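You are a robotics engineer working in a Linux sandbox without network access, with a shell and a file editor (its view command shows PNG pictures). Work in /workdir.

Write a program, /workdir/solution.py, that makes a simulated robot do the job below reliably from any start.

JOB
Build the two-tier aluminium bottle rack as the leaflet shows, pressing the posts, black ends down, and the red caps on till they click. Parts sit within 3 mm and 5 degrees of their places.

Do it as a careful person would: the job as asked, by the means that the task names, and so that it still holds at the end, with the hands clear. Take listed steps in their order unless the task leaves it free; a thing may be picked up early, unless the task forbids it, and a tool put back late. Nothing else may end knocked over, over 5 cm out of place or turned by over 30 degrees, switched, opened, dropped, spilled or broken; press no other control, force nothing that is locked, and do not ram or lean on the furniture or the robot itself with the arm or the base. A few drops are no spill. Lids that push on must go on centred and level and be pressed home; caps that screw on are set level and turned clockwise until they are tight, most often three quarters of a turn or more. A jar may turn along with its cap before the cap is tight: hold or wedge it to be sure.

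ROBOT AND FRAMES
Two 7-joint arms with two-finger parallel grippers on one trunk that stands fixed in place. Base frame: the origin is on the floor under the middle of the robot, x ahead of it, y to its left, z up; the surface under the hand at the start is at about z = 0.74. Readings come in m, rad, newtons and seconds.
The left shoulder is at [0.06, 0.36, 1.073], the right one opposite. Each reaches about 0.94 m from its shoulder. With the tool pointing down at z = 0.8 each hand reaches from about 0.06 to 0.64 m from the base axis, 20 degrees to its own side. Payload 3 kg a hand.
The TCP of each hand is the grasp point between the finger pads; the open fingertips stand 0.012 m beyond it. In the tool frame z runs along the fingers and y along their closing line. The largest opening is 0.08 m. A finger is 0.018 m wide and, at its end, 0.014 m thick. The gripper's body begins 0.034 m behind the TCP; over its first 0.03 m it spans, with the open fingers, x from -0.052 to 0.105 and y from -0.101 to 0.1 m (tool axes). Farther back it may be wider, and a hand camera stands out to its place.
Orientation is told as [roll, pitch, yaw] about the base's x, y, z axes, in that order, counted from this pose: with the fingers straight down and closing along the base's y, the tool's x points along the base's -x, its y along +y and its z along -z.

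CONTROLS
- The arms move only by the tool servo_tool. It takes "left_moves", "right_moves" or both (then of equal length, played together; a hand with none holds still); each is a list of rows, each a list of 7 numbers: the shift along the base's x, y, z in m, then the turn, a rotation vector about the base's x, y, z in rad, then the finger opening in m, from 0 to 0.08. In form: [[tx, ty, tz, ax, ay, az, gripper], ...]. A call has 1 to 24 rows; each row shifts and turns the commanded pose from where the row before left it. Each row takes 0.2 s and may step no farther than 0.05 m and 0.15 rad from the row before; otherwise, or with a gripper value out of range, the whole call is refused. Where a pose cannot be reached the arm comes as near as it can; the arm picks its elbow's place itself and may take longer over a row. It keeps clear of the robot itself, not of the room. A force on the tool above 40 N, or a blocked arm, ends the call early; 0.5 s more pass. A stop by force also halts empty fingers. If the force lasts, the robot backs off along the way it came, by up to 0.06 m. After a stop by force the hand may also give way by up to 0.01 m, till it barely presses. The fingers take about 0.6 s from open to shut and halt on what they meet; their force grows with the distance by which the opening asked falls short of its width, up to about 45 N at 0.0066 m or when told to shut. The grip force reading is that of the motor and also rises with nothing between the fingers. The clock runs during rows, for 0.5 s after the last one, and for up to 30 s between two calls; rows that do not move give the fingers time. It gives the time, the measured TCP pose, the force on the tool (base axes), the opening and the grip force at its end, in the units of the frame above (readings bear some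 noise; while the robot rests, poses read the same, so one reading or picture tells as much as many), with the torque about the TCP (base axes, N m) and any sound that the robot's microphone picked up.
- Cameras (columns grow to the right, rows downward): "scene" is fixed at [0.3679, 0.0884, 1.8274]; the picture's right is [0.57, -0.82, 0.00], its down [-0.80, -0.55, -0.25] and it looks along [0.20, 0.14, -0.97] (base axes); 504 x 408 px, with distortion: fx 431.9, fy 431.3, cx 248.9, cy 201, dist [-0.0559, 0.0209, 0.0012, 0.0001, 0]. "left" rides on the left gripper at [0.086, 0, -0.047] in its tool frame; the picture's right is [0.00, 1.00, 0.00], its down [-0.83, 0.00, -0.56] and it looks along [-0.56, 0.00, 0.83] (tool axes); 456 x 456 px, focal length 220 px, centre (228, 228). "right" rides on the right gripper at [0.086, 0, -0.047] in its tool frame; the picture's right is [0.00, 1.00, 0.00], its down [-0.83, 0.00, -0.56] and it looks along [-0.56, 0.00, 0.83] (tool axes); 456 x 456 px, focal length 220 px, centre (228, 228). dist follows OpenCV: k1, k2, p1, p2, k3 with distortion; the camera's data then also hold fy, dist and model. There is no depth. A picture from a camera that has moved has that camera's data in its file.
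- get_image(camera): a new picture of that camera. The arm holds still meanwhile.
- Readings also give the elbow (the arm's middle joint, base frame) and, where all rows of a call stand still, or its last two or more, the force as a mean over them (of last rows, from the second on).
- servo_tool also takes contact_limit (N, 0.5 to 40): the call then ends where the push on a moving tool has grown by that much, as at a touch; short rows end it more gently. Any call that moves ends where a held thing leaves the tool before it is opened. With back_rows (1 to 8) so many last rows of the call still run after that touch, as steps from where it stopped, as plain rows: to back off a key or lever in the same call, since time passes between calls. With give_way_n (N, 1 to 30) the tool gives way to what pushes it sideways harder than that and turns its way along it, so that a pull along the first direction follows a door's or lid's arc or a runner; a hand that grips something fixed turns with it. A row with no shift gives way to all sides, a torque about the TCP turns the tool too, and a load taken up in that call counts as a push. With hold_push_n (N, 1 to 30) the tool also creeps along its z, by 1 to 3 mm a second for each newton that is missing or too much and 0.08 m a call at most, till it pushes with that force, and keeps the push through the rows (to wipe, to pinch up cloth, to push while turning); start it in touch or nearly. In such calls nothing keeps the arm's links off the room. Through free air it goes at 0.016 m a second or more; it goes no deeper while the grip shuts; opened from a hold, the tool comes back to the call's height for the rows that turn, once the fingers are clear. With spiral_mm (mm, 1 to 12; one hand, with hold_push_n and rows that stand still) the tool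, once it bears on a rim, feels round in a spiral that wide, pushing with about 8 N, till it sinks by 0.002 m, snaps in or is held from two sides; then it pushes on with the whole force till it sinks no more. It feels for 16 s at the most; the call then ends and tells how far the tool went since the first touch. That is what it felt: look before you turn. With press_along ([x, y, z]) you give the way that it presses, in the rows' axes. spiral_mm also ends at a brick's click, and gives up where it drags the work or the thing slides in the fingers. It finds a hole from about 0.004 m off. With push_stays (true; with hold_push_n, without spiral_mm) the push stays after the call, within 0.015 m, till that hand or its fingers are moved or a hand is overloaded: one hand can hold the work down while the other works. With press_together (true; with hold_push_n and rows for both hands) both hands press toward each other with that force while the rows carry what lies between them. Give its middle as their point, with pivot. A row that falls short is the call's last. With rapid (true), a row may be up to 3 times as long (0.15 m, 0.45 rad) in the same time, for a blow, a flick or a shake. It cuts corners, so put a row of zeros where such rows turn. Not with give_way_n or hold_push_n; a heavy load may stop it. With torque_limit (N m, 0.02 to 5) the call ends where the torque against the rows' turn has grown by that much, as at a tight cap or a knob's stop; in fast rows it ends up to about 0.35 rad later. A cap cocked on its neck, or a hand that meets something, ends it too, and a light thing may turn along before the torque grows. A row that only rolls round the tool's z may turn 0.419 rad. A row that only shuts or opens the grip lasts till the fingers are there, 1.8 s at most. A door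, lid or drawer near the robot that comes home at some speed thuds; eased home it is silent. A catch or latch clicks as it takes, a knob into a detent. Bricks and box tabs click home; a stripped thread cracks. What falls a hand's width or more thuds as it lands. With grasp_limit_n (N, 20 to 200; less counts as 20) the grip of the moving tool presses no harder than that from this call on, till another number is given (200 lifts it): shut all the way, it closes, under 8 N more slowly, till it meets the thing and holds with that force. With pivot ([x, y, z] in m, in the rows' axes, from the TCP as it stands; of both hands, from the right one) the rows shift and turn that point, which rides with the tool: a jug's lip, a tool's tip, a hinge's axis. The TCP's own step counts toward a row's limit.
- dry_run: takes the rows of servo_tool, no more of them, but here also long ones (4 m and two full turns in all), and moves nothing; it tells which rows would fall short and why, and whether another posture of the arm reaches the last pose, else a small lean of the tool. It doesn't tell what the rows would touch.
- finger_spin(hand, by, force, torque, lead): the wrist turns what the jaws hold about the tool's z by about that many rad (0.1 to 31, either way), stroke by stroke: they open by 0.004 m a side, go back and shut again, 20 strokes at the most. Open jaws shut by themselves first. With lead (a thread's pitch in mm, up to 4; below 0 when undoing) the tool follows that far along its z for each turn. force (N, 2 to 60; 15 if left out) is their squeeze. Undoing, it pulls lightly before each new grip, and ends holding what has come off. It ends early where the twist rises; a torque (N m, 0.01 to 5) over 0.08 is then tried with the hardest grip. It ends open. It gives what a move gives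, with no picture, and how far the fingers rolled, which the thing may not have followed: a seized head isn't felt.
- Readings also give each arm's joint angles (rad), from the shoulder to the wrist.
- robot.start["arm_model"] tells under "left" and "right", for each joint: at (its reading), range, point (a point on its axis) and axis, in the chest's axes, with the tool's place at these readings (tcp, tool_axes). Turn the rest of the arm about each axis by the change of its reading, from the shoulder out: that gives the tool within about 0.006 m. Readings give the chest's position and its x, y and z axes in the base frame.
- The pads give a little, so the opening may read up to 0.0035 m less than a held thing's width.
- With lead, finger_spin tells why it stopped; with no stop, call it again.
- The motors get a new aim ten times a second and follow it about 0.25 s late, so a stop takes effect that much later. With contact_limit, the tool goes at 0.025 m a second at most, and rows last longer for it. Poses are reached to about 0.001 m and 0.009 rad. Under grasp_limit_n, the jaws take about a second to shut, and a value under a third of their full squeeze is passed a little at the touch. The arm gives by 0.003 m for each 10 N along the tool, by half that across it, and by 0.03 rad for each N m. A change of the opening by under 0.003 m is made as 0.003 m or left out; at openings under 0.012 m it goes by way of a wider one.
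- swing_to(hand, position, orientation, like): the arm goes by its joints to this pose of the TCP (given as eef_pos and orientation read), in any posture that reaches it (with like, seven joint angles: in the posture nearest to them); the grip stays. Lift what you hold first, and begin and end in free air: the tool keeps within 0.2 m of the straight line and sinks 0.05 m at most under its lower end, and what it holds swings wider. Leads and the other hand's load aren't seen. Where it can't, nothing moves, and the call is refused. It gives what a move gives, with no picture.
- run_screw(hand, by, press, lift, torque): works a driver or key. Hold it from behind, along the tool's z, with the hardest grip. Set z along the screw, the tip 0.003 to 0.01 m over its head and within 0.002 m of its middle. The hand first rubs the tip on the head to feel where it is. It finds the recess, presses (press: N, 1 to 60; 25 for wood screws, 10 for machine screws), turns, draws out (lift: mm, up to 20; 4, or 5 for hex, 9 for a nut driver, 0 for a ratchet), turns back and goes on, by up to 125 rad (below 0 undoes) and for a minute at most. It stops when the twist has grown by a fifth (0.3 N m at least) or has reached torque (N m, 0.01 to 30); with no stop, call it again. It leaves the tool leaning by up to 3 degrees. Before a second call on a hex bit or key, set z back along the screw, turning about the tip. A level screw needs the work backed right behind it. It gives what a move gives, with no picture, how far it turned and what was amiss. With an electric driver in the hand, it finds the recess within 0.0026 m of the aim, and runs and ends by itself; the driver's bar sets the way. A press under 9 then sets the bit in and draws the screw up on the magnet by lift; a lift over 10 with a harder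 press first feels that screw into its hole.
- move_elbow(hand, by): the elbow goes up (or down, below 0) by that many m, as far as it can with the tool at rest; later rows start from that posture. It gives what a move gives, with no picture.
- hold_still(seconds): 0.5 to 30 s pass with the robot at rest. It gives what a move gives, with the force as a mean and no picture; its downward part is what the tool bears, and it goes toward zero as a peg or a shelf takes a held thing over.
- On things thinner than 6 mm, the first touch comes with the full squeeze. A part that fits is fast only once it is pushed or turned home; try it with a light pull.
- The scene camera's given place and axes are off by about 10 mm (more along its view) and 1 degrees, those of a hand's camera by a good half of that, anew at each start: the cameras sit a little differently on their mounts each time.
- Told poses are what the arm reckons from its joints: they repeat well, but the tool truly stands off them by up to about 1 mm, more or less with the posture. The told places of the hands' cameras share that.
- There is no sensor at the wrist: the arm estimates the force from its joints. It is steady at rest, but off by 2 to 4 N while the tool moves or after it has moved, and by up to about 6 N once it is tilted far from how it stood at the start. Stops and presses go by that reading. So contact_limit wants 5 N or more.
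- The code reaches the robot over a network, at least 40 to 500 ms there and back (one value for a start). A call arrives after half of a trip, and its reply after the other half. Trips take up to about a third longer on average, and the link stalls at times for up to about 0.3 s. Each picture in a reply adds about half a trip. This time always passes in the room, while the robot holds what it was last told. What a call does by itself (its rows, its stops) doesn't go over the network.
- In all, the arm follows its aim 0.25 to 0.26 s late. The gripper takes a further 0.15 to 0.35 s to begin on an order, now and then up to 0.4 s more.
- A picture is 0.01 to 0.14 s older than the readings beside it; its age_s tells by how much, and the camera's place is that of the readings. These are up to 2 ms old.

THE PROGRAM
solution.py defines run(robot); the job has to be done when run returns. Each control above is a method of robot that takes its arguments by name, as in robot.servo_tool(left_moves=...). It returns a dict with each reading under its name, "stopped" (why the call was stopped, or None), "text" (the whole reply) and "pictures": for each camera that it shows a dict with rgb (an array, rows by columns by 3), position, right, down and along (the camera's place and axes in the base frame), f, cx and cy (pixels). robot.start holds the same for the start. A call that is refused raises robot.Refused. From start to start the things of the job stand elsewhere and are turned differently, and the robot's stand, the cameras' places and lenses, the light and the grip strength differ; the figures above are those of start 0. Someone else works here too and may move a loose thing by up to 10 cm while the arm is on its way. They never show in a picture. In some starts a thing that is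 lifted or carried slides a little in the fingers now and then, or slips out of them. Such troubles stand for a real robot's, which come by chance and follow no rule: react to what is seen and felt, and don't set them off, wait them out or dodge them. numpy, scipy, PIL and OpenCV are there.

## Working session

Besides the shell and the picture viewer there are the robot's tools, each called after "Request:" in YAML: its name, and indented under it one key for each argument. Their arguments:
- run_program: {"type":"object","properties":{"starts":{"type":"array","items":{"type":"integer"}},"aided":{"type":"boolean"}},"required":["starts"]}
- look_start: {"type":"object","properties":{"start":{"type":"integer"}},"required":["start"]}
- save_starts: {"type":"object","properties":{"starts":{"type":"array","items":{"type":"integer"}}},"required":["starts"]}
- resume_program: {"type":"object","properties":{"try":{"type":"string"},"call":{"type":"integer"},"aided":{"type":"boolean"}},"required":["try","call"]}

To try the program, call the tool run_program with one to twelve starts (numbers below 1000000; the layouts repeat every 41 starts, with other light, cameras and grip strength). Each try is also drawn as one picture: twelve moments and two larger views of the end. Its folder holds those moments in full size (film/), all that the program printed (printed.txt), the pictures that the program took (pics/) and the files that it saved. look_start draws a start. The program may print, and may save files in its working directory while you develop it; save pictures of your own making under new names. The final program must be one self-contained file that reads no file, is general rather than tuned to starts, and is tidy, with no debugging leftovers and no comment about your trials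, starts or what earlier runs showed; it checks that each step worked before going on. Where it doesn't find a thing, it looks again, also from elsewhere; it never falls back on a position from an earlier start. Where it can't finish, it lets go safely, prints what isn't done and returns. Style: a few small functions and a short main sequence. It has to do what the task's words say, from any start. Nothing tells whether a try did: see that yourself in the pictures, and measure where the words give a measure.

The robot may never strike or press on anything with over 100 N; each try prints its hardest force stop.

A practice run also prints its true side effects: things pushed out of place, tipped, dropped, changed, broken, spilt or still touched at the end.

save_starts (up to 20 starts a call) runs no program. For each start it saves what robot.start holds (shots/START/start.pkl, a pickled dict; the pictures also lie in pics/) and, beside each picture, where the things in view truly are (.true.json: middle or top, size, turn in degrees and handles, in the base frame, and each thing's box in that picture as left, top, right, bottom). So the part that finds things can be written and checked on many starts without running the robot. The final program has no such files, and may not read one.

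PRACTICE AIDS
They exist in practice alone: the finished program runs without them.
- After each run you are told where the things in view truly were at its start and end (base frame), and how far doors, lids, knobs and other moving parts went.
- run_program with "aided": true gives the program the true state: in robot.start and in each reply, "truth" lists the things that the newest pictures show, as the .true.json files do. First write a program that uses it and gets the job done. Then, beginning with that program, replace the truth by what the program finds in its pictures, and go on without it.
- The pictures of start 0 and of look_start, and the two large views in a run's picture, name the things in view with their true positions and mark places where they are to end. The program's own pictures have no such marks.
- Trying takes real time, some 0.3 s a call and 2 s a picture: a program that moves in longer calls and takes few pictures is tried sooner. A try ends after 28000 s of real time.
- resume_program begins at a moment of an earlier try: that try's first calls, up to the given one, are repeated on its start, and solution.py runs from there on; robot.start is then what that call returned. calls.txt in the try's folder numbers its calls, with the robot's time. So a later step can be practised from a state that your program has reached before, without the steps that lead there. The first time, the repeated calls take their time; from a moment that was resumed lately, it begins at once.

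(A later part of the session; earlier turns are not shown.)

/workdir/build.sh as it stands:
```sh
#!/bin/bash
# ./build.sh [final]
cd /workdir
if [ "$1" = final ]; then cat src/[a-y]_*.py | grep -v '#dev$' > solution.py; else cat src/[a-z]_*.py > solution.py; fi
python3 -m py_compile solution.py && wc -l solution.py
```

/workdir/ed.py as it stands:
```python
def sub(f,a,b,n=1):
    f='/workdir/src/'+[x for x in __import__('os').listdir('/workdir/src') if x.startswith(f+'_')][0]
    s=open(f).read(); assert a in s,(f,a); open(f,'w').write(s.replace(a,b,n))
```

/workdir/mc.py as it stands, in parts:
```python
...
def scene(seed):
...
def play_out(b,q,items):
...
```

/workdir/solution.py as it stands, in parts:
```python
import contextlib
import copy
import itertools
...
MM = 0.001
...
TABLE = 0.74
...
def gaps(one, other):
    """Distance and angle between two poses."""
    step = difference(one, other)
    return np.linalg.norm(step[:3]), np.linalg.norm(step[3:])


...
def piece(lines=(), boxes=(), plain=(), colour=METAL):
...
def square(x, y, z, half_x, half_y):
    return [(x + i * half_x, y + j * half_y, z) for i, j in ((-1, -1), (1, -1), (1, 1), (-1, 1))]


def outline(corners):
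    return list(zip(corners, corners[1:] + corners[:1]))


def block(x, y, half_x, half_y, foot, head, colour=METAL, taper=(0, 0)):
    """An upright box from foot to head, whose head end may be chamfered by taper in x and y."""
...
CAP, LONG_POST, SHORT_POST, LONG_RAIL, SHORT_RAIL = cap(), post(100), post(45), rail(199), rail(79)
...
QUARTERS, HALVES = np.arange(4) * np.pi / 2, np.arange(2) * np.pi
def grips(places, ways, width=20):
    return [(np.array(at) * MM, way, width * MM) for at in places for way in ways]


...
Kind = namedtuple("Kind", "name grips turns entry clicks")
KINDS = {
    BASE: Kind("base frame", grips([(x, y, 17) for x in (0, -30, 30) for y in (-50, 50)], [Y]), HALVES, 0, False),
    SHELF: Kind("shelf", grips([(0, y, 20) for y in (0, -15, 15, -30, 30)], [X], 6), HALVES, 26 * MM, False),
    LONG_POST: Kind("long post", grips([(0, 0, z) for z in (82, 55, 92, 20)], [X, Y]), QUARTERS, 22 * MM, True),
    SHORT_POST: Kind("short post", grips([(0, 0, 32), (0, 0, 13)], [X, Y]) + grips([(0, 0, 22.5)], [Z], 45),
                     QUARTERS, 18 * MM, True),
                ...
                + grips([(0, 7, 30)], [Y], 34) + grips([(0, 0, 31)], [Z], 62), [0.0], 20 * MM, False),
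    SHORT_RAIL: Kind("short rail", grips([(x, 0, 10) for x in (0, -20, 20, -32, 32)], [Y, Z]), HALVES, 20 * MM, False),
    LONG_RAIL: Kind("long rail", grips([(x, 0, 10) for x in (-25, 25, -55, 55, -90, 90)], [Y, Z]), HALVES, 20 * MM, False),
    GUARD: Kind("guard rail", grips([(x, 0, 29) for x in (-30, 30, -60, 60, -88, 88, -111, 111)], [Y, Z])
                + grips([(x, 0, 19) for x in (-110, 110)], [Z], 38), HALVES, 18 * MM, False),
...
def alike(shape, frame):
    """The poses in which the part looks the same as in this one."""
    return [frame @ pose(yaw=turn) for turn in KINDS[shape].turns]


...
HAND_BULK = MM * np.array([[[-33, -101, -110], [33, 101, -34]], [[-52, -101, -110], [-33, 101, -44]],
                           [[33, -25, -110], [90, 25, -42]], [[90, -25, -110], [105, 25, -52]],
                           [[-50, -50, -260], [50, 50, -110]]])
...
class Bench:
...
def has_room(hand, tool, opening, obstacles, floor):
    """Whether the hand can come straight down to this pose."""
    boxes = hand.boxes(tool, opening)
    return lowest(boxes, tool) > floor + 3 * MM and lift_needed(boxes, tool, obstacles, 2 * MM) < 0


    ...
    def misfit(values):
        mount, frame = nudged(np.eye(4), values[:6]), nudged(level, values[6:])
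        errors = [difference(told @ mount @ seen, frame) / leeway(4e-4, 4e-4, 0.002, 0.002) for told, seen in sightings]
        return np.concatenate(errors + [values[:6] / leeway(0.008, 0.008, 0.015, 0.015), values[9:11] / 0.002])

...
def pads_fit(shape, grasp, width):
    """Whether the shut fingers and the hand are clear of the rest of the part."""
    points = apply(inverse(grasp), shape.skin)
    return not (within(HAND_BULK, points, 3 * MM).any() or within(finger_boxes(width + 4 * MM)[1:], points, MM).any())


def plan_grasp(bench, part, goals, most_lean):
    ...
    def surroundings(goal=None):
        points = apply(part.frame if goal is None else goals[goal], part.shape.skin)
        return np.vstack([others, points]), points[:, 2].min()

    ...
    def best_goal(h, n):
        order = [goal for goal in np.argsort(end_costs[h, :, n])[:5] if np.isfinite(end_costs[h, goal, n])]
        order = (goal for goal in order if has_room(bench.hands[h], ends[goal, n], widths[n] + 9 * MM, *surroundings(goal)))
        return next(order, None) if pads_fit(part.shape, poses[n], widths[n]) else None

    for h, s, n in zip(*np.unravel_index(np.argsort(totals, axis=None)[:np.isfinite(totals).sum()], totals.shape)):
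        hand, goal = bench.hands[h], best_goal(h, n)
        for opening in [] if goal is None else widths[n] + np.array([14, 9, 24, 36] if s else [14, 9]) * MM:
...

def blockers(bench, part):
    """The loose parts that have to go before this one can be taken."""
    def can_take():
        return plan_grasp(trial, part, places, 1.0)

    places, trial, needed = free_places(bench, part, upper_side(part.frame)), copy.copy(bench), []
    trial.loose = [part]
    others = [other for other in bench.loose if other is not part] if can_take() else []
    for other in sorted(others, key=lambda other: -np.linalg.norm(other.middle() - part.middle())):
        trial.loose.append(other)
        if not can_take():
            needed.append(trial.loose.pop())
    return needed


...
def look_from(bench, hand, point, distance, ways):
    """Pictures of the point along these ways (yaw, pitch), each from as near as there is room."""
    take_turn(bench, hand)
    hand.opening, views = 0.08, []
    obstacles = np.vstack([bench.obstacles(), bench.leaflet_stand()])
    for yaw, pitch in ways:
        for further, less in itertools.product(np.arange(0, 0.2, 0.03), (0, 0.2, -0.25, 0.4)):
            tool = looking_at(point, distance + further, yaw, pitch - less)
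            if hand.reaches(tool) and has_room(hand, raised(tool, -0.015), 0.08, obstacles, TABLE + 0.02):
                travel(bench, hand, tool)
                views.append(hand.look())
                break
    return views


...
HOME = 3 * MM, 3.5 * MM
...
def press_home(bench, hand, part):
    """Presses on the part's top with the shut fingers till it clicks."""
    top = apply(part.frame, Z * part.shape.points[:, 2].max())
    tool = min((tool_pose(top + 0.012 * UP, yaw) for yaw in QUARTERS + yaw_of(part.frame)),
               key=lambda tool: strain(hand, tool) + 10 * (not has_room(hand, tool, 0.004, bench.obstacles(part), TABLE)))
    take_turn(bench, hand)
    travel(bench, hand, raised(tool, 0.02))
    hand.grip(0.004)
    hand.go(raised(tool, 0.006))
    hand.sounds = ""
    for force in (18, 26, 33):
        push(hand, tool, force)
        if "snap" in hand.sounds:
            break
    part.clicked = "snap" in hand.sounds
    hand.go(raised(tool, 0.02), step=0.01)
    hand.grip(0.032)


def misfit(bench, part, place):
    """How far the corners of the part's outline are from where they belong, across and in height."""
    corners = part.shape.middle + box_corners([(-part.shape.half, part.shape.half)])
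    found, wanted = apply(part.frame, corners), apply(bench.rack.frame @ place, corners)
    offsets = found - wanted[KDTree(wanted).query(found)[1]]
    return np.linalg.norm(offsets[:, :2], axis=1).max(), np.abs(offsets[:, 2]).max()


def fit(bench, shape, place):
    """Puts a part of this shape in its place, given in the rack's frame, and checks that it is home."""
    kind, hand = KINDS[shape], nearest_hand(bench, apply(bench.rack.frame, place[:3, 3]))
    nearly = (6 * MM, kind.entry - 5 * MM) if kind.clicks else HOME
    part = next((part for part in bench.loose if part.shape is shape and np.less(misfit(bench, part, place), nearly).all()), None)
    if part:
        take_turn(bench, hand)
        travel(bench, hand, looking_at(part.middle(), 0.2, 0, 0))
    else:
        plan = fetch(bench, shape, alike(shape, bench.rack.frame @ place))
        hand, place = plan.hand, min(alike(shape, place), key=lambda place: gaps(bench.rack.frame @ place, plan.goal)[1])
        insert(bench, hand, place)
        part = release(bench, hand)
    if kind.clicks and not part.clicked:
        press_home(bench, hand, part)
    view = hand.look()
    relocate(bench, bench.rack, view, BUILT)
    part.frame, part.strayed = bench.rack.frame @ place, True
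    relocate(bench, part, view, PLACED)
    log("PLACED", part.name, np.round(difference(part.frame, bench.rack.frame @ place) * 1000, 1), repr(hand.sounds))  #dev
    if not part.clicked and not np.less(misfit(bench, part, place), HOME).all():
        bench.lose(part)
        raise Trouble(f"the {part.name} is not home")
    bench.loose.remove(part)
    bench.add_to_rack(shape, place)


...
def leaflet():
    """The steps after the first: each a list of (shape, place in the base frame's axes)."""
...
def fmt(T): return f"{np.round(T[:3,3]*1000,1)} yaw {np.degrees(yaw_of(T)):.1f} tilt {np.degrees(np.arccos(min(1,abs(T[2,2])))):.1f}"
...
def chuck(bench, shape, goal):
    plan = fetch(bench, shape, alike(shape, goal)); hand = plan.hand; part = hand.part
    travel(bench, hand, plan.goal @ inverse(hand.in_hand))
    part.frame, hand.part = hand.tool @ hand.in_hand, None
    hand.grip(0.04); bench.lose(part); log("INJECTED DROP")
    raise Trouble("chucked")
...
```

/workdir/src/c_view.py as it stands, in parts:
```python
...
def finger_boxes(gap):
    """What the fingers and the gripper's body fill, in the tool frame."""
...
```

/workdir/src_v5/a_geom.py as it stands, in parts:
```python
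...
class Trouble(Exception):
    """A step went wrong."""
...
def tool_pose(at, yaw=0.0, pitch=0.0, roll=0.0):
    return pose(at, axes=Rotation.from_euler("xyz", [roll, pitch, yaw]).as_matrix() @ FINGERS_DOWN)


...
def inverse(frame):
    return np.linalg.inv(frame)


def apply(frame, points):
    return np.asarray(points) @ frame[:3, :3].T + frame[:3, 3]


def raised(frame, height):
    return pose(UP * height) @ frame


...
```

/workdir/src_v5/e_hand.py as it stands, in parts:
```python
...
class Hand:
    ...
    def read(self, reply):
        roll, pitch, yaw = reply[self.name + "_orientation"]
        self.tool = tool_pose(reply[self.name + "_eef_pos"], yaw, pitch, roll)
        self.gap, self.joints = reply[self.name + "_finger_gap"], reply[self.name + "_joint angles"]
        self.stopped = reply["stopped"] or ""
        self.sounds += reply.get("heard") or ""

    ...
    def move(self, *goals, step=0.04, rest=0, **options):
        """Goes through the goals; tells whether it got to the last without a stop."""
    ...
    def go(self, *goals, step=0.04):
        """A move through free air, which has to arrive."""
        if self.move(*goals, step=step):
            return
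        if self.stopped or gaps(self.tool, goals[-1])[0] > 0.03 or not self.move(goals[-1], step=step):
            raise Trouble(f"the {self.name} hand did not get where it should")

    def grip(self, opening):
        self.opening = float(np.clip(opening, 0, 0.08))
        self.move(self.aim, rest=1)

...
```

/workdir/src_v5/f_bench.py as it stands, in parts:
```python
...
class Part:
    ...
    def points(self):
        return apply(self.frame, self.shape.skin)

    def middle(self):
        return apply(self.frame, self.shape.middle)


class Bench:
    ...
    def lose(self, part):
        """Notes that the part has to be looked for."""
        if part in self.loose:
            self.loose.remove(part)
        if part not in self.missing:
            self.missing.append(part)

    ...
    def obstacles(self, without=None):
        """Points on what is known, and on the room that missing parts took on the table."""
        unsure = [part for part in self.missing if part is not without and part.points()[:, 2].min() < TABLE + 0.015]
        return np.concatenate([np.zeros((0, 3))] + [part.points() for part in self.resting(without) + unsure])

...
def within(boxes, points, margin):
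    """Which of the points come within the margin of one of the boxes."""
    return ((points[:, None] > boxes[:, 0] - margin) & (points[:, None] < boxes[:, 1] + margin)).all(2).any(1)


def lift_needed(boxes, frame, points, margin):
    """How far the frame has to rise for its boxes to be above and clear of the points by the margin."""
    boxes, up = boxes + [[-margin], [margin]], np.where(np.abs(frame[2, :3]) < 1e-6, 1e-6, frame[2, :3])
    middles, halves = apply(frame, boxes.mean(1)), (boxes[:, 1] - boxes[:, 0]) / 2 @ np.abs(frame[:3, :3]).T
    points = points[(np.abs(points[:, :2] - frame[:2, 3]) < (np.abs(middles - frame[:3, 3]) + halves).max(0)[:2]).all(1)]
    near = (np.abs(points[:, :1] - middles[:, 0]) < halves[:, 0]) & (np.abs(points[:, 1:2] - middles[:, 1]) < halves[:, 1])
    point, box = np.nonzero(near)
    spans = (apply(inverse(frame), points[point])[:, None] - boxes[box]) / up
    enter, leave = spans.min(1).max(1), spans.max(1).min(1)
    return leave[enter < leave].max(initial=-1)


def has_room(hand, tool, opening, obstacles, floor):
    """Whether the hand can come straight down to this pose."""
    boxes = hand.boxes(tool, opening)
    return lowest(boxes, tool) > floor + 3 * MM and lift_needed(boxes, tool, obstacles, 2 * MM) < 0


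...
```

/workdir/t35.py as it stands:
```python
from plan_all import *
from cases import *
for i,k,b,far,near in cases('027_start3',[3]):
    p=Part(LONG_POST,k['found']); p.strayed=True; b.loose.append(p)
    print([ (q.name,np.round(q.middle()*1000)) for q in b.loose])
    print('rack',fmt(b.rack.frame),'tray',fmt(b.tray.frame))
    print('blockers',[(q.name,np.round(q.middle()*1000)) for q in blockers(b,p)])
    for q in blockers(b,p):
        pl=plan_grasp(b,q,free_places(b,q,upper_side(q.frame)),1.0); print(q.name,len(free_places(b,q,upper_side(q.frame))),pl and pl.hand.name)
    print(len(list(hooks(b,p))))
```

```bash
cd /workdir && for s in 1 2; do grep -v '^  look\|^   tier' runs/027_start$s/log.txt | grep -B7 'TROUBLE the right hand did not' | sed 's/  */ /g' | cut -c1-330; echo; done
```

```text
 move right [ 773. -145.2 777.9] yaw 87.1 tilt 18.6 err [ 0. 0.8 -0.7 1.2 -0.1 -2.1] gap 0.0338 {'contact_limit': 8} #638 t=1292.5 F=[-0.6, 2.2, 0.3] 
 move right [ 773.1 -145.4 778.3] yaw 87.4 tilt 18.5 err [ 0.1 0.4 -0.1 0.7 -2. 5. ] gap 0.0197 #639 t=1294.0 F=[-1.3, 2.7, -0.1] 
 move right [ 773.1 -146.5 803.3] yaw 87.3 tilt 18.4 err [ 0.1 -0.8 -0.1 -1.5 -1.3 1.8] gap 0.0197 #640 t=1295.5 F=[-0.5, 2.1, -1.7] 
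hold 0.65 [ -0.3 -0.7 -0.1 0.6 -10.1 1.8]
 move right [ 772.5 -146. 815.6] yaw 87.3 tilt 18.4 err [-0.5 -0.1 0.6 -1.1 -1. 1.3] gap 0.0197 #642 t=1297.5 F=[-0.4, 2.7, -0.6] 
 move right [645.7 171.7 964.5] yaw -165.0 tilt 2.7 err [-2.2 -2.6 -0. 1.9 -2.4 -7. ] gap 0.0197 #643 t=1303.2 F=[-2.8, 1.6, 0.1] 
 move right [645.2 172.2 964.4] yaw -164.5 tilt 2.7 err [-40.7 -36.7 -0.1 -0.1 -2.9 2.1] gap 0.0197 #644 t=1304.3 F=[-1.8, 1.7, -0.4] 
TROUBLE the right hand did not get where it should
--
 move right [640.4 172.1 799.5] yaw 59.9 tilt 5.8 err [ 0.9 0.9 0.6 1.6 2.7 -1.5] gap 0.0338 #687 t=1425.8 F=[-0.9, 2.0, 0.1] 
 move right [640. 171.6 768.4] yaw 59.9 tilt 5.7 err [ 0.5 0.4 -0.5 -0.1 3.7 -1.5] gap 0.0338 {'contact_limit': 8} #688 t=1427.9 F=[-1.5, 2.0, 0.5] 
 move right [640. 171.5 768.6] yaw 59.9 tilt 5.8 err [ 0.4 0.2 -0.1 1.6 1.7 -1.2] gap 0.02 #689 t=1429.5 F=[-1.6, 1.9, 0.6] 
 move right [640.1 171.3 793.4] yaw 59.9 tilt 5.6 err [ 0.4 -0. -0.3 -1.9 2. -1. ] gap 0.02 #690 t=1431.0 F=[-0.6, 2.1, -0.8] 
hold 0.68 [-0.3 -0.5 -0. 1.4 3.6 0.7]
 move right [640.1 171.1 862.5] yaw 59.9 tilt 5.6 err [ 0.3 -0.2 -0.5 -1.4 1.5 -0.7] gap 0.02 #692 t=1433.1 F=[-0.9, 1.6, -1.5] 
 move right [663.5 171.6 986.8] yaw -165.3 tilt 2.2 err [-51.9 -45.5 0.1 4.6 -0.5 -3.9] gap 0.02 #693 t=1438.5 F=[-0.8, 1.8, -0.4] 
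TROUBLE the right hand did not get where it should
--
 move right [717. 90.3 959.1] yaw 165.4 tilt 2.4 err [ 0.9 -0. 0.3 0.5 1.8 3. ] gap 0.0197 #743 t=1568.4 F=[-1.2, 1.2, -2.0] 
 move right [716.6 90.4 866.2] yaw 165.3 tilt 2.4 err [0.5 0.1 0.2 0.5 1.8 1. ] gap 0.0197 #744 t=1570.1 F=[-0.9, 1.4, 0.6] 
hold 0.82 [ 1.7 -0.8 0.1 0.1 -1.4 -0.1]
 move right [644.6 107.9 834.6] yaw 165.3 tilt 2.6 err [-0.2 -0.7 -0.3 0.2 0.2 1.1] gap 0.0197 {'contact_limit': 9} #746 t=1579.7 F=[-1.0, 2.1, -1.1] 
 move right [739. 82.8 808.7] yaw 165.3 tilt 2.7 err [-21.7 5.2 0.3 3.5 -2.8 1.3] gap 0.0197 {'contact_limit': 9} #747 t=1585.1 F=[0.1, 0.9, -1.2] 
 move right [745.5 79.4 844.3] yaw 165.2 tilt 3.2 err [-15.2 1.8 -21.7 2.2 -11.7 -0.7] gap 0.0197 #748 t=1587.2 F=[-1.0, 0.3, 0.3] 
 move right [745.3 79.7 844.1] yaw 165.2 tilt 3.2 err [-15.4 2.1 -21.9 2.2 -11.7 -0.7] gap 0.0197 #749 t=1588.1 F=[-0.3, 0.7, -0.4] 
TROUBLE the right hand did not get where it should

 move right [733.6 103.2 965.4] yaw 179.9 tilt 14.6 err [-0.2 -0.1 -0.1 3. -2.4 -3.4] gap 0.0197 #571 t=1245.4 F=[0.3, -0.4, -0.2] 
 move right [733.8 103.5 859.5] yaw 179.9 tilt 14.7 err [ 0. 0.2 0.3 3. -3.4 -3.4] gap 0.0197 #572 t=1247.0 F=[0.3, -1.2, -0.4] 
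hold 0.66 [ 0.6 0. 0.3 0.5 -0.7 -3.3]
 move right [612.3 102.8 827. ] yaw 179.8 tilt 13.9 err [-1.1 -0.5 -0.1 2.8 10. -3.4] gap 0.0197 {'contact_limit': 9} #574 t=1256.9 F=[0.0, -1.3, 1.4] 
 move right [764.2 101.9 800.7] yaw -180.0 tilt 14.7 err [-17.2 -1.4 0.1 -2.1 -3. 0.5] gap 0.0197 {'contact_limit': 9} #575 t=1264.9 F=[0.3, 0.5, -1.3] 
 move right [768.7 101.1 837. ] yaw -179.8 tilt 14.3 err [-12.7 -2.2 -22.2 0.8 3. 3.3] gap 0.0197 #576 t=1266.9 F=[0.5, 0.5, -0.6] 
 move right [769.6 100.3 840. ] yaw -179.8 tilt 14.3 err [-11.8 -3. -19.2 0.8 3. 3.3] gap 0.0197 #577 t=1268.3 F=[1.2, -0.6, -0.5] 
TROUBLE the right hand did not get where it should
```

```bash
cd /workdir && grep -v '^  look\|^   tier' runs/027_start4/log.txt | grep -B5 'TROUBLE the fingers missed' | sed 's/  */ /g' | cut -c1-250 | head -24; grep '^   open' runs/027_start4/log.txt | head -2 | cut -c1-250;  python3 cases.py 027_start4:0:2; grep -v '^  look\|^   tier' runs/027_start4/log.txt | grep -A12 'PICK long rail right \[ *-55.*tilt 11' | sed 's/  */ /g' | cut -c1-200
```

```text
 move right [569.6 -52.5 809.8] yaw 84.6 tilt 0.3 err [-0. -0. -0.5 -2.6 -1.6 -0. ] gap 0.0335 #438 t=850.4 F=[3.2, -0.5, 1.3] 
relocate long rail 0.94 [571.3 -27.2 743.2] yaw -95.3 tilt 0.1 [-0.7 0.4 -0. 0.3 -0.3 0.4]
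 move right [569. -52.1 796.2] yaw 84.6 tilt 0.3 err [ 0.1 -0. 1. -3. -2.4 -0.4] gap 0.0335 #440 t=852.1 F=[2.3, 0.3, 0.4] 
 move right [569.4 -51.8 776.3] yaw 84.6 tilt 0.3 err [ 0.5 0.3 11.1 -3. -2.4 -0.4] gap 0.0335 {'contact_limit': 8} #441 t=854.1 F=[3.6, 1.3, 0.3] TOUCH
 move right [569.4 -51.8 776.3] yaw 84.6 tilt 0.3 err [ 0. 0. 0. -0. 0. 0.] gap 0.0335 #442 t=855.4 F=[3.8, 1.4, 0.1] 
TROUBLE the fingers missed the long rail
--
 move right [566.4 -81.5 810.7] yaw 84.6 tilt 0.1 err [-0.1 0.7 0.2 -0.7 -2.1 -0.7] gap 0.0345 #484 t=939.6 F=[1.0, -1.8, 2.9] 
relocate long rail 0.94 [571.6 -27.3 743.2] yaw 84.7 tilt 0.4 [ 0. 0.2 -0.2 3. -8.9 -0.2]
 move right [566.7 -82. 794.6] yaw 84.5 tilt 0.4 err [ 0.4 0.1 -0.5 5. 3. -2.5] gap 0.0345 #486 t=941.4 F=[2.1, -1.2, 1.4] 
 move right [567.1 -82. 776. ] yaw 84.6 tilt 0.6 err [ 0.8 0.1 10.9 -0.6 -3.5 -0.5] gap 0.0345 {'contact_limit': 8} #487 t=943.3 F=[1.7, -1.4, 1.9] TOUCH
 move right [567.1 -82. 776.1] yaw 84.6 tilt 0.6 err [ 0. 0. 0.1 -0. -0. -0. ] gap 0.0345 #488 t=944.4 F=[1.9, -1.3, 2.0] 
TROUBLE the fingers missed the long rail
--
 move left [568.8 -53.3 811. ] yaw -95.4 tilt 0.3 err [-0.5 -0.8 0.4 1.5 0.5 -1.6] gap 0.0338 #531 t=1036.3 F=[2.0, -1.6, 2.0] 
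relocate long rail 0.97 [571.6 -27.2 745.1] yaw 85.1 tilt 0.2 [ 0.1 0.4 1.6 -1.7 -4.2 6.8]
 move left [569.1 -51.9 797.6] yaw -94.9 tilt 0.3 err [-0.4 0.2 0.4 0.4 -4. 0.7] gap 0.0338 #533 t=1038.1 F=[2.3, -2.0, 0.4] 
 move left [569.3 -52.1 776.8] yaw -94.9 tilt 0.3 err [-0.2 -0. 9.6 0.3 -5. 0.7] gap 0.0338 {'contact_limit': 8} #534 t=1040.2 F=[0.2, -1.8, 3.9] TOUCH
 move left [569.2 -52.1 776.8] yaw -94.9 tilt 0.3 err [-0.1 0. 0. -0. -0. -0. ] gap 0.0338 #535 t=1041.4 F=[0.2, -1.8, 3.8] 
TROUBLE the fingers missed the long rail
--
 move left [567.6 -82.4 811. ] yaw -95.4 tilt 0.4 err [ 1. -0.2 0.3 -0.6 -0.2 -1.1] gap 0.0338 #580 t=1138.5 F=[2.8, -2.7, 1.0] 
relocate long rail 0.98 [571.4 -27.4 745.2] yaw 85.1 tilt 0.3 [-0.1 0.1 1.4 -4.5 -3.6 7.9]
 move left [567.3 -82.6 797.6] yaw -94.9 tilt 0.7 err [ 0.5 -0.5 0.2 -4.9 6.2 0. ] gap 0.0338 #582 t=1140.3 F=[1.8, -2.1, 1.6] 
   open [(array([-0.,  1., -0.]), 4.73), (array([-0., -0., -1.]), 3.47), (array([-0., -1.,  0.]), 4.39), (array([-0.,  0.,  1.]), 5.28)]
   open [(array([-0.,  1., -0.]), 4.34), (array([-0., -0., -1.]), 3.35), (array([-0., -1.,  0.]), 4.16), (array([-0.,  0.,  1.]), 4.97)]
PICK long rail right [-55. 0. 22.] yaw -0.0 tilt 11.5 [-0.1 0. 0. ] 0.034 leans 0.22 0.2 goal [495.3 133.7 868.3] yaw 89.5 tilt 0.7
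 move right [ 564. -113.6 878.4] yaw 84.7 tilt 14.7 err [ 0.2 0.2 0.2 6.6 4. -0.9] gap 0.0345 #726 t=1451.3 F=[2.3, -2.0, 2.0] 
 move right [566.5 -82.3 883.1] yaw 83.7 tilt 13.1 err [-0.1 0. -0.2 -2.4 4. 2.9] gap 0.0345 #727 t=1452.8 F=[1.5, -2.1, 1.8] 
 move right [566.3 -81.4 810.7] yaw 83.7 tilt 13.1 err [-0.3 0.9 0.3 -2.5 3. 3.1] gap 0.0345 #728 t=1454.0 F=[4.0, -1.8, 2.2] 
relocate long rail 0.93 [571.3 -26.6 744.1] yaw 84.6 tilt 1.0 [-0.3 0.9 0.7 13.6 6.6 -0.8]
 move right [566.3 -80.9 795.4] yaw 83.5 tilt 12.3 err [-0.1 0.8 0. 1.1 -2.2 -1.7] gap 0.0345 #730 t=1455.7 F=[2.1, -0.1, 1.3] 
 move right [565.6 -81.2 765.3] yaw 83.5 tilt 12.3 err [-0.8 0.5 -0.1 1.1 -2.2 -1.7] gap 0.0345 {'contact_limit': 8} #731 t=1457.9 F=[2.6, -1.1, 2.1] 
 move right [566.7 -81.7 765.4] yaw 83.5 tilt 12.3 err [ 0.5 -0.1 0. 0.8 -1.7 -1.3] gap 0.0195 #732 t=1459.4 F=[1.1, -1.4, 2.0] 
 move right [566.7 -81.8 803. ] yaw 83.5 tilt 12.3 err [ 0.4 -0.2 -0.4 0.6 -1.2 -1. ] gap 0.0195 #733 t=1461.2 F=[3.0, -0.1, -2.1] 
hold 0.9 [-0.3 -0.2 -0.1 -1.4 13.2 11.1]
 move right [566.3 -82. 809.3] yaw 83.5 tilt 12.3 err [-0.1 -0.3 0.1 0.5 -0.9 -0.7] gap 0.0195 #735 t=1463.0 F=[3.2, 0.8, 0.6] 
 move right [493.8 78.7 950.6] yaw 90.4 tilt 10.5 err [-0.5 0.3 0.6 2.8 -4. 3.8] gap 0.0195 #736 t=1466.3 F=[2.7, -1.1, 0.3] 
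 move right [494.1 78.8 942.7] yaw 90.3 tilt 10.4 err [-0.2 0.4 -0.4 4.8 -2. 3.4] gap 0.0195 #737 t=1467.3 F=[3.3, -1.0, -0.5] 
```

View /workdir/m.jpg

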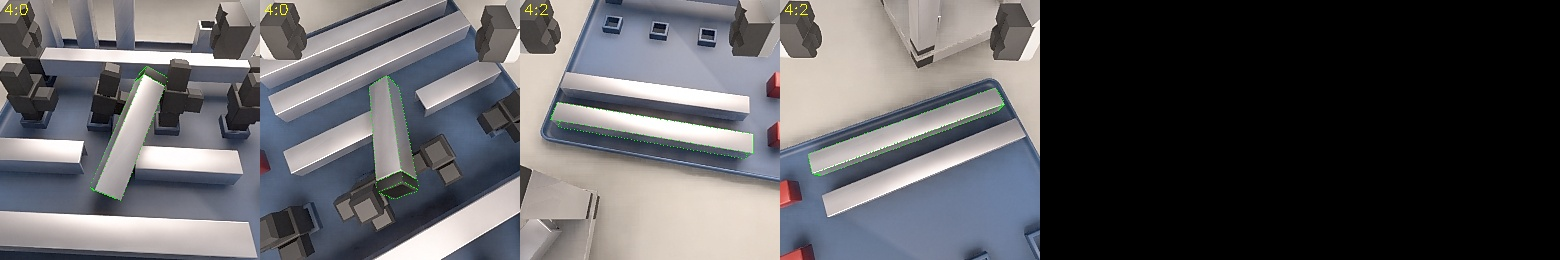

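```bash
cd /workdir && cp -r src src_v6 && cat ed.py && python3 - <<'E'
from ed import sub
sub('i','''        hand.grip(plan.opening)
        bench.lose(part)
        raise Trouble(f"the fingers missed the {part.name}")''','''        hand.grip(plan.opening)
        for other in list(bench.loose):
            if within(finger_boxes(plan.opening)[1:], apply(inverse(tool), other.points()), 0.015).any():
                bench.lose(other)
        raise Trouble(f"the fingers missed the {part.name}")''')
sub('i','''    hand.go(raised(hand.tool, 0.02), raised(poses[-1]''','''    hand.move(raised(hand.tool, 0.02), raised(poses[-1]''')
sub('k','for attempt in range(7):','for attempt in range(9):')
E
(timeout 560 python3 mc.py 1000 1120 > p1.txt 2>&1 &) ; timeout 560 python3 mc.py 1120 1240 > p2.txt 2>&1; sleep 5; cat p1.txt p2.txt | wc -l; cat p1.txt p2.txt | awk '{print $2}' | sort | uniq -c; grep 'NONE\|LOOP\|RAKE\|Error' p1.txt p2.txt | cut -c1-150
```

```text
def sub(f,a,b,n=1):
    f='/workdir/src/'+[x for x in __import__('os').listdir('/workdir/src') if x.startswith(f+'_')][0]
    s=open(f).read(); assert a in s,(f,a); open(f,'w').write(s.replace(a,b,n))
14
      7 inside
      6 table
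      1 tray
p2.txt:1127 inside red cap 15 [30  7] RAKE 3 r [88.  0. 29.] [ 0.08 -0.02  0.01] lean 0.2 119s
```

```bash
cd /workdir; diff -r src src_v6; ps aux --sort=-%cpu | head -5 | cut -c1-150; cat p1.txt p2.txt | cut -c1-140; env | grep -i thread
```

```text
diff -r src/i_work.py src_v6/i_work.py
74,76c74
<         for other in list(bench.loose):
<             if within(finger_boxes(plan.opening)[1:], apply(inverse(tool), other.points()), 0.015).any():
<                 bench.lose(other)
---
>         bench.lose(part)
138c136
<     hand.move(raised(hand.tool, 0.02), raised(poses[-1], 0.03 + drop) @ inverse(hand.in_hand), step=0.01)
---
>     hand.go(raised(hand.tool, 0.02), raised(poses[-1], 0.03 + drop) @ inverse(hand.in_hand), step=0.01)
diff -r src/k_build.py src_v6/k_build.py
174c174
<     for attempt in range(9):
---
>     for attempt in range(7):
USER       PID %CPU %MEM    VSZ   RSS TTY      STAT START   TIME COMMAND
root         1  0.3  0.3  65956 13708 ?        S<Ll Dec27   1:50 /process_api --firecracker-init --addr 0.0.0.0:2024 --max-ws-buffer-size 32768 --bloc
root      4494  0.3  0.0      0     0 ?        I    Dec27   1:06 [kdamond.0]
root        43  0.0  0.0      0     0 ?        SN   Dec27   0:07 [khugepaged]
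1120 table corner joint 5 [ 35 123] *[100] *[001] *! 6s
1121 inside long post 2 [-88  38] *[001] *! 1s
1122 inside guard rail 18 [-78 -54] *[100] *! 2s
1123 table corner joint 7 [ -18 -131] *[010] *[001] *! 4s
1124 table long post 3 [ -24 -114] *[0-10] *[001] *! 5s
1125 inside guard rail 18 [-63 -48] *[100] *! 3s
1126 inside long post 4 [-24  14] *[001] *! 3s
1127 inside red cap 15 [30  7] RAKE 3 r [88.  0. 29.] [ 0.08 -0.02  0.01] lean 0.2 119s
1128 tray short post 17 [-146 -203] *[100] *[001] *! 4s
1129 table short rail 9 [-58 119] *[100] *[001] *! 7s
1130 table long post 4 [-208  -61] *[001] *! 1s
1131 inside long rail 12 [-31  16] *[100] *[001] *! 3s
1132 table long post 1 [ -26 -162] *[-100] *[001] *! 4s
1133 inside corner joint 8 [-61  27] *[0-10] *[001] *! 130s
```

```bash
cd /workdir && export OMP_NUM_THREADS=1 OPENBLAS_NUM_THREADS=1 && cat > t36.py <<'E'
from mc import *
import cProfile,pstats,signal
seed=int(sys.argv[1]); s=scene(seed); b,q,items,where,loc,k=s
print(seed,where,q.name,k,np.round(loc[:2]*1000),np.round(q.frame[2,:3],1),flush=True)
def h(*a): raise KeyboardInterrupt
signal.signal(signal.SIGALRM,h); signal.alarm(int(sys.argv[2]))
pr=cProfile.Profile(); pr.enable()
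try: print(play_out(b,q,items))
except KeyboardInterrupt: print('timeout')
pr.disable(); pstats.Stats(pr).sort_stats('cumtime').print_stats(14)
E
(python3 t36.py 1000 100 > p1.txt 2>&1 &); python3 t36.py 1133 100 > p2.txt 2>&1; sleep 3; cut -c1-140 p1.txt p2.txt | grep -v '^$'
```

```text
1000 by rack short rail 9 [ 84. 106.] [ 0. -1.  0.]
timeout
         31085303 function calls in 100.000 seconds
   Ordered by: cumulative time
   List reduced from 187 to 14 due to restriction <14>
   ncalls  tottime  percall  cumtime  percall filename:lineno(function)
        1    0.000    0.000  100.000  100.000 /workdir/mc.py:39(play_out)
        2    0.007    0.003   99.999   49.999 /workdir/plan_all.py:15(first)
       13    0.519    0.040   99.383    7.645 /workdir/src/h_plan.py:39(plan_grasp)
    90137    0.238    0.000   96.322    0.001 /workdir/src/f_bench.py:78(has_room)
    14452   19.198    0.001   72.215    0.005 /workdir/src/f_bench.py:66(lift_needed)
  1491046   48.521    0.000   48.521    0.000 {method 'reduce' of 'numpy.ufunc' objects}
    90137    3.521    0.000   22.994    0.000 /workdir/src/e_hand.py:68(boxes)
   209524    0.120    0.000   22.454    0.000 {method 'min' of 'numpy.ndarray' objects}
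    57810    0.062    0.000   21.802    0.000 {method 'max' of 'numpy.ndarray' objects}
   811644    1.386    0.000    5.443    0.000 /workdir/src/a_geom.py:37(unit)
     4189    0.067    0.000    5.203    0.001 /workdir/src/h_plan.py:60(best_goal)
1133 inside corner joint 8 [-61.  27.] [ 0. -1.  0.]
timeout
         9680168 function calls in 100.001 seconds
   Ordered by: cumulative time
   List reduced from 172 to 14 due to restriction <14>
   ncalls  tottime  percall  cumtime  percall filename:lineno(function)
        1    0.000    0.000  100.001  100.001 /workdir/mc.py:39(play_out)
        1    0.002    0.002  100.001  100.001 /workdir/plan_all.py:15(first)
        6    0.318    0.053   99.618   16.603 /workdir/src/h_plan.py:39(plan_grasp)
    25524    0.145    0.000   98.015    0.004 /workdir/src/f_bench.py:78(has_room)
    16112   23.128    0.001   89.637    0.006 /workdir/src/f_bench.py:66(lift_needed)
   522150   59.117    0.000   59.117    0.000 {method 'reduce' of 'numpy.ufunc' objects}
    64447    0.068    0.000   27.915    0.000 {method 'max' of 'numpy.ndarray' objects}
    83466    0.071    0.000   27.716    0.000 {method 'min' of 'numpy.ndarray' objects}
    25524    1.368    0.000    7.957    0.000 /workdir/src/e_hand.py:68(boxes)
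    16112    4.611    0.000    4.611    0.000 {method 'nonzero' of 'numpy.ndarray' objects}
```

```bash
cd /workdir && export OMP_NUM_THREADS=1 OPENBLAS_NUM_THREADS=1 && python3 - <<'E'
import re
from ed import sub
s=open('src/f_bench.py').read()
a=s.index('def lift_needed'); b=s.index('def has_room')
new='''def lift_needed(boxes, frame, points, margin):
    """How far the frame has to rise for its boxes to be above and clear of the points by the margin."""
    boxes, up = boxes + [[-margin], [margin]], np.where(np.abs(frame[2, :3]) < 1e-6, 1e-6, frame[2, :3])
    middles, halves = apply(frame, boxes.mean(1)), (boxes[:, 1] - boxes[:, 0]) / 2 @ np.abs(frame[:3, :3]).T
    low, high, (x, y, _) = middles - halves, middles + halves, points.T
    points = points[(x > low[:, 0].min()) & (x < high[:, 0].max()) & (y > low[:, 1].min()) & (y < high[:, 1].max())]
    x, y, _ = points.T.copy()
    box, point = np.nonzero((x > low[:, :1]) & (x < high[:, :1]) & (y > low[:, 1:2]) & (y < high[:, 1:2]))
    first, second = (apply(inverse(frame), points) / up).T.take(point, 1) - (boxes / up).transpose(1, 2, 0).take(box, 2)
    enter, leave = np.minimum(first, second).max(0), np.maximum(first, second).min(0)
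    return leave[enter < leave].max(initial=-1)


'''
open('src/f_bench.py','w').write(s[:a]+new+s[b:])
open('old_lift.py','w').write(s[a:b].replace('lift_needed','old_lift'))
E
cat > t37.py <<'E'
from mc import *
exec(open('old_lift.py').read())
b,q,items,where,loc,k=scene(1133); P=b.obstacles(); rnd=np.random.default_rng(0); T=[tool_pose(q.middle()+rnd.normal(size=3)*.05,*rnd.normal(size=3)*.5) for _ in range(300)]
B=[b.left.boxes(t,.03) for t in T]
t=time.time(); a=[old_lift(x,y,P,.002) for x,y in zip(B,T)]; t1=time.time(); c=[lift_needed(x,y,P,.002) for x,y in zip(B,T)]; t2=time.time()
print(len(P),np.abs(np.array(a)-c).max(),t1-t,t2-t1)
E
python3 t37.py
```

```text
10742 5.551115123125783e-17 1.3736202716827393 0.19248247146606445
```

```bash
cd /workdir && export OMP_NUM_THREADS=1 OPENBLAS_NUM_THREADS=1 && (timeout 560 python3 mc.py 1001 1120 > p1.txt 2>&1 &) ; timeout 560 python3 mc.py 1120 1240 > p2.txt 2>&1; sleep 5; cat p1.txt p2.txt | wc -l; cat p1.txt p2.txt | awk '{print $2}' | sort | uniq -c; grep 'NONE\|LOOP\|RAKE\|Error' p1.txt p2.txt | cut -c1-150
```

```text
79
     11 by
     41 inside
     23 table
      4 tray
p1.txt:1002 inside corner joint 7 [88 28] corner ! NONE 88s
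p1.txt:1011 inside corner joint 5 [69 32] corner ! corner ! corner ! RAKE 4 r [30.  0. 29.] [0.05 0.05 0.  ] lean 0.3 70s
p1.txt:1032 inside short post 16 [-70  34] short p! RAKE 3 r [88.  0. 29.] [0.07 0.   0.01] lean 0.0 45s
p1.txt:1033 inside red cap 15 [-79 -50] RAKE 3 r [111.   0.  29.] [0.08 0.   0.01] lean 0.0 20s
p1.txt:1040 inside red cap 15 [19 -9] RAKE 1 r [60.  0. 29.] [0.08 0.   0.01] lean 0.1 21s
p1.txt:1041 by rack short post 17 [131  73] RAKE 4 r [60.  0. 29.] [0.04 0.06 0.01] lean 0.2 21s
p2.txt:1127 inside red cap 15 [30  7] RAKE 3 r [88.  0. 29.] [ 0.08 -0.02  0.01] lean 0.2 27s
p2.txt:1134 inside short rail 9 [-88  -9] short r! NONE 89s
p2.txt:1144 inside red cap 14 [-74 -33] red cap! RAKE 6 r [30.  0. 29.] [ 0.08 -0.02  0.01] lean 0.0 43s
p2.txt:1145 inside corner joint 8 [88 26] NONE 24s
p2.txt:1146 inside corner joint 7 [117  -9] corner ! RAKE 6 r [30.  0. 29.] [-0.02 -0.08  0.  ] lean 0.2 175s
p2.txt:1148 inside guard rail 18 [29 62] NONE 47s
p2.txt:1150 inside corner joint 8 [-70 -22] RAKE 2 r [88.  0. 29.] [ 0.06 -0.02  0.  ] lean 0.2 24s
```

```bash
cd /workdir && ./build.sh final && awk 'length>120{print FILENAME":"FNR": "length}' solution.py | wc -l && for f in src/[a-y]_*.py; do grep -v '#dev$' $f | awk -v f=$f 'length>120{print f": "$0}'; done; python3 - <<'E'
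import ast,re
s=open('solution.py').read(); t=ast.parse(s)
names=[n.name for n in ast.walk(t) if isinstance(n,(ast.FunctionDef,ast.ClassDef))]
for n in t.body:
    if isinstance(n,ast.Assign): names+=[x.id for tg in n.targets for x in ast.walk(tg) if isinstance(x,ast.Name)]
print(len([n for n in t.body if isinstance(n,ast.FunctionDef)]),[n for n in names if len(re.findall(r'\b'+n+r'\b',s))<2])
print(sorted(((n.end_lineno-n.lineno+1,n.name) for n in ast.walk(t) if isinstance(n,ast.FunctionDef)),reverse=True)[:14])
E
grep -n 'log(\|robot\.\(keep\|note\|case\|overlay\|extra\)' solution.py
```

```text
1571 solution.py
12
src/b_shapes.py:     plates = [((-length / 2, y, z), (length / 2, y + width, 19.7)) for y, z, width in ((-10, 0, 2), (8, 0, 2), (-10, 17.7, 20))]
src/b_shapes.py:              + [block(0, y, 100, 9.8, 4, 23.8) for y in (-50, 50)] + [block(x, 0, 9.8, 40, 4, 23.8) for x in (-110, 110)]
src/b_shapes.py:              + [piece(outline(square(x, y, z, half, half))) for x, y in SOCKETS for z, half in ((8, 8), (8, 11), (0, 11))])
src/b_shapes.py:     LONG_RAIL: Kind("long rail", grips([(x, 0, 10) for x in (-25, 25, -55, 55, -90, 90)], [Y, Z]), HALVES, 20 * MM, False),
src/h_plan.py:         order = (goal for goal in order if has_room(bench.hands[h], ends[goal, n], widths[n] + 9 * MM, *surroundings(goal)))
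src/h_plan.py:         if not within(lanes, apply(inverse(frame), obstacles), 0).any() and (np.cos(yaw) > 0.4 or frame[:3, 0] @ outward > 0):
src/i_work.py:     hand.move(*(frame @ inverse(hand.in_hand) for frame in [raised(plan.goal, 0.03), *poses]), step=0.009, contact_limit=9)
src/i_work.py:     """What may be done to get one of the parts to the goals: (part, goals, the hand's lean there, whether that is all)."""
src/k_build.py:                key=lambda tool: strain(hand, tool) + 10 * (not has_room(hand, tool, 0.004, bench.obstacles(part), TABLE)))
src/k_build.py:     part = next((part for part in bench.loose if part.shape is shape and np.less(misfit(bench, part, place), nearly).all()), None)
src/k_build.py:         hand, place = plan.hand, min(alike(shape, place), key=lambda place: gaps(bench.rack.frame @ place, plan.goal)[1])
src/k_build.py:         print(f"Not done ({trouble}); still to fit:", ", ".join(KINDS[shape].name for step in steps for shape, _ in step))
96 ['run']
[(33, 'plan_grasp'), (30, 'candidates'), (27, 'refine'), (26, 'seek'), (26, 'insert'), (24, 'fit'), (24, 'fetch'), (23, 'edge_maps'), (23, 'calibrate'), (22, 'without'), (22, 'sweep'), (22, 'survey'), (22, 'settle'), (21, 'route')]
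382:        red, green, blue = np.log(rgb + 0.03).transpose(2, 0, 1)
```

```bash
cd /workdir && python3 - <<'E'
from ed import sub
sub('a','import contextlib\n','''"""Builds the two-tier bottle rack.

The hand cameras find each part by fitting a model of its edges to their pictures. Each part is looked at before it
is taken, while it is held, and once it is fitted. A part that has been moved or has fallen is sought, turned the
right way up on the table where need be, and fitted then.
"""
import contextlib
''')
sub('b','''    plates = [((-length / 2, y, z), (length / 2, y + width, 19.7)) for y, z, width in ((-10, 0, 2), (8, 0, 2), (-10, 17.7, 20))]
''','''    plates = [((-length / 2, y, z), (length / 2, y + width, 19.7))
              for y, z, width in ((-10, 0, 2), (8, 0, 2), (-10, 17.7, 20))]
''')
sub('b','''             + [block(0, y, 100, 9.8, 4, 23.8) for y in (-50, 50)] + [block(x, 0, 9.8, 40, 4, 23.8) for x in (-110, 110)]
''','''             + [block(0, y, 100, 9.8, 4, 23.8) for y in (-50, 50)]
             + [block(x, 0, 9.8, 40, 4, 23.8) for x in (-110, 110)]
''')
sub('b','''             + [piece(outline(square(x, y, z, half, half))) for x, y in SOCKETS for z, half in ((8, 8), (8, 11), (0, 11))])
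''','''             + [piece(outline(square(x, y, z, half, half)))
                for x, y in SOCKETS for z, half in ((8, 8), (8, 11), (0, 11))])
''')
sub('b','''    LONG_POST: Kind("long post", grips([(0, 0, z) for z in (82, 55, 92, 20)], [X, Y]), QUARTERS, 22 * MM, True),
''','''    LONG_POST: Kind("long post", grips([(0, 0, z) for z in (82, 55, 92, 20, 101, -1)], [X, Y]),
                    QUARTERS, 22 * MM, True),
''')
sub('b','''    SHORT_RAIL: Kind("short rail", grips([(x, 0, 10) for x in (0, -20, 20, -32, 32)], [Y, Z]), HALVES, 20 * MM, False),
    LONG_RAIL: Kind("long rail", grips([(x, 0, 10) for x in (-25, 25, -55, 55, -90, 90)], [Y, Z]), HALVES, 20 * MM, False),
''','''    SHORT_RAIL: Kind("short rail", grips([(x, 0, 10) for x in (0, -20, 20, -32, 32, -40, 40)], [Y, Z]),
                     HALVES, 20 * MM, False),
    LONG_RAIL: Kind("long rail", grips([(x, 0, 10) for x in (-25, 25, -55, 55, -90, 90)], [Y, Z]),
                    HALVES, 20 * MM, False),
''')
sub('h','''    """Whether the shut fingers and the hand are clear of the rest of the part."""
    points = apply(inverse(grasp), shape.skin)
    return not (within(HAND_BULK, points, 3 * MM).any() or within(finger_boxes(width + 4 * MM)[1:], points, MM).any())
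''','''    """Whether the pads reach the part, and the shut fingers and the hand are clear of the rest of it."""
    points = apply(inverse(grasp), shape.skin)
    clash = within(HAND_BULK, points, 3 * MM) | within(finger_boxes(width + 4 * MM)[1:], points, MM)
    return points[:, 2].min() < 7.5 * MM and not clash.any()
''')
sub('h','''        order = [goal for goal in np.argsort(end_costs[h, :, n])[:5] if np.isfinite(end_costs[h, goal, n])]
        order = (goal for goal in order if has_room(bench.hands[h], ends[goal, n], widths[n] + 9 * MM, *surroundings(goal)))
        return next(order, None) if pads_fit(part.shape, poses[n], widths[n]) else None
''','''        order = [goal for goal in np.argsort(end_costs[h, :, n])[:5] if np.isfinite(end_costs[h, goal, n])]
        for goal in order if pads_fit(part.shape, poses[n], widths[n]) else []:
            if has_room(bench.hands[h], ends[goal, n], widths[n] + 9 * MM, *surroundings(goal)):
                return goal
        return None
''')
sub('h','''        if not within(lanes, apply(inverse(frame), obstacles), 0).any() and (np.cos(yaw) > 0.4 or frame[:3, 0] @ outward > 0):
''','''        stays_on_table = np.cos(yaw) > 0.4 or frame[:3, 0] @ outward > 0
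        if stays_on_table and not within(lanes, apply(inverse(frame), obstacles), 0).any():
''')
sub('h','''now



def blockers''','''now


def blockers''')
sub('i','''    hand.move(*(frame @ inverse(hand.in_hand) for frame in [raised(plan.goal, 0.03), *poses]), step=0.009, contact_limit=9)
''','''    stroke = [frame @ inverse(hand.in_hand) for frame in [raised(plan.goal, 0.03), *poses]]
    hand.move(*stroke, step=0.009, contact_limit=9)
''')
sub('i','''raised(poses[-1], 0.03 + drop) @ inverse(hand.in_hand), step=0.01)''','''raised(stroke[-1], 0.03 + drop), step=0.01)''')
sub('i','''    """What may be done to get one of the parts to the goals: (part, goals, the hand's lean there, whether that is all)."""''','''    """Moves that bring one of the parts nearer to the goals: (part, places, the hand's lean, whether that is all)."""''')
sub('k','''    top = apply(part.frame, Z * part.shape.points[:, 2].max())
''','''    top, obstacles = apply(part.frame, Z * part.shape.points[:, 2].max()), bench.obstacles(without=part)
''')
sub('k','bench.obstacles(part), TABLE','obstacles, TABLE')
sub('k','''    part = next((part for part in bench.loose if part.shape is shape and np.less(misfit(bench, part, place), nearly).all()), None)
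''','''    parts = [part for part in bench.loose if part.shape is shape]
    part = next((part for part in parts if sits_within(bench, part, place, nearly)), None)
''')
sub('k','''def misfit(bench, part, place):
    """How far the corners of the part's outline are from where they belong, across and in height."""''','''def sits_within(bench, part, place, limits):
    """Whether the corners of the part's outline are this near to where they belong, across and in height."""''')
sub('k','''    return np.linalg.norm(offsets[:, :2], axis=1).max(), np.abs(offsets[:, 2]).max()''','''    return np.linalg.norm(offsets[:, :2], axis=1).max() < limits[0] and np.abs(offsets[:, 2]).max() < limits[1]''')
sub('k','not np.less(misfit(bench, part, place), HOME).all()','not sits_within(bench, part, place, HOME)')
sub('k','''        hand, place = plan.hand, min(alike(shape, place), key=lambda place: gaps(bench.rack.frame @ place, plan.goal)[1])
''','''        hand = plan.hand
        place = min(alike(shape, place), key=lambda place: gaps(bench.rack.frame @ place, plan.goal)[1])
''')
sub('k','''        print(f"Not done ({trouble}); still to fit:", ", ".join(KINDS[shape].name for step in steps for shape, _ in step))
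''','''        left = ", ".join(KINDS[shape].name for step in steps for shape, _ in step)
        print(f"Not done ({trouble}). Still to fit: {left}.")
''')
for f in ('h_plan','i_work'):
    s=open(f'src/{f}.py').read().rstrip('\n')+'\n\n'; open(f'src/{f}.py','w').write(s)
E
./build.sh final; awk 'length>120' solution.py; grep -n -B3 '^# -----' solution.py | head -60 | cut -c1-100 | grep -c '^[0-9]*-$'; export OMP_NUM_THREADS=1 OPENBLAS_NUM_THREADS=1; cat >> t35.py <<'E'
    p_,pl,d=first(b,LONG_POST,alike(LONG_POST,b.rack.frame@leaflet()[1][0][1])); print(p_ and (p_.name,fmt(pl.grasp),pl.opening,d))
E
python3 t35.py | tail -3;  (timeout 500 python3 plan_all.py $(seq 0 19) > p1.txt 2>&1 &) ; timeout 500 python3 plan_all.py $(seq 20 39) > p2.txt; sleep 8; cat p1.txt p2.txt | cut -c1-150
```

```text
1592 solution.py
24
blockers []
0
('long post', '[ 0. 12. -1.] yaw 90.0 tilt 72.8', np.float64(0.034), False)
0 2s 
1 2s 
2 2s 
3 2s 
4 2s 
5 2s 
6 2s 
7 2s 
8 2s 
9 2s 
10 2s 
11 2s 
12 2s 
13 2s 
14 2s 
15 2s 
16 2s 
17 2s 
18 2s 
19 2s 
20 2s 
21 2s 
22 2s long po r 0.4 s0.0 [ 0 0 82];
23 2s 
24 2s 
25 2s 
26 2s 
27 2s 
28 2s 
29 2s 
30 2s long po r 0.4 s0.0 [ 0 0 90];
31 2s shelf l 0.0 s0.3 [ 0 0 26];
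32 2s 
33 2s 
34 2s 
35 2s 
36 2s 
37 2s shelf l 0.0 s0.1 [ 0 0 20];
38 2s 
39 2s 
```

```bash
cd /workdir && rm -rf src_v6 && cp -r src src_v6 && ./build.sh
```

```text
1693 solution.py
```

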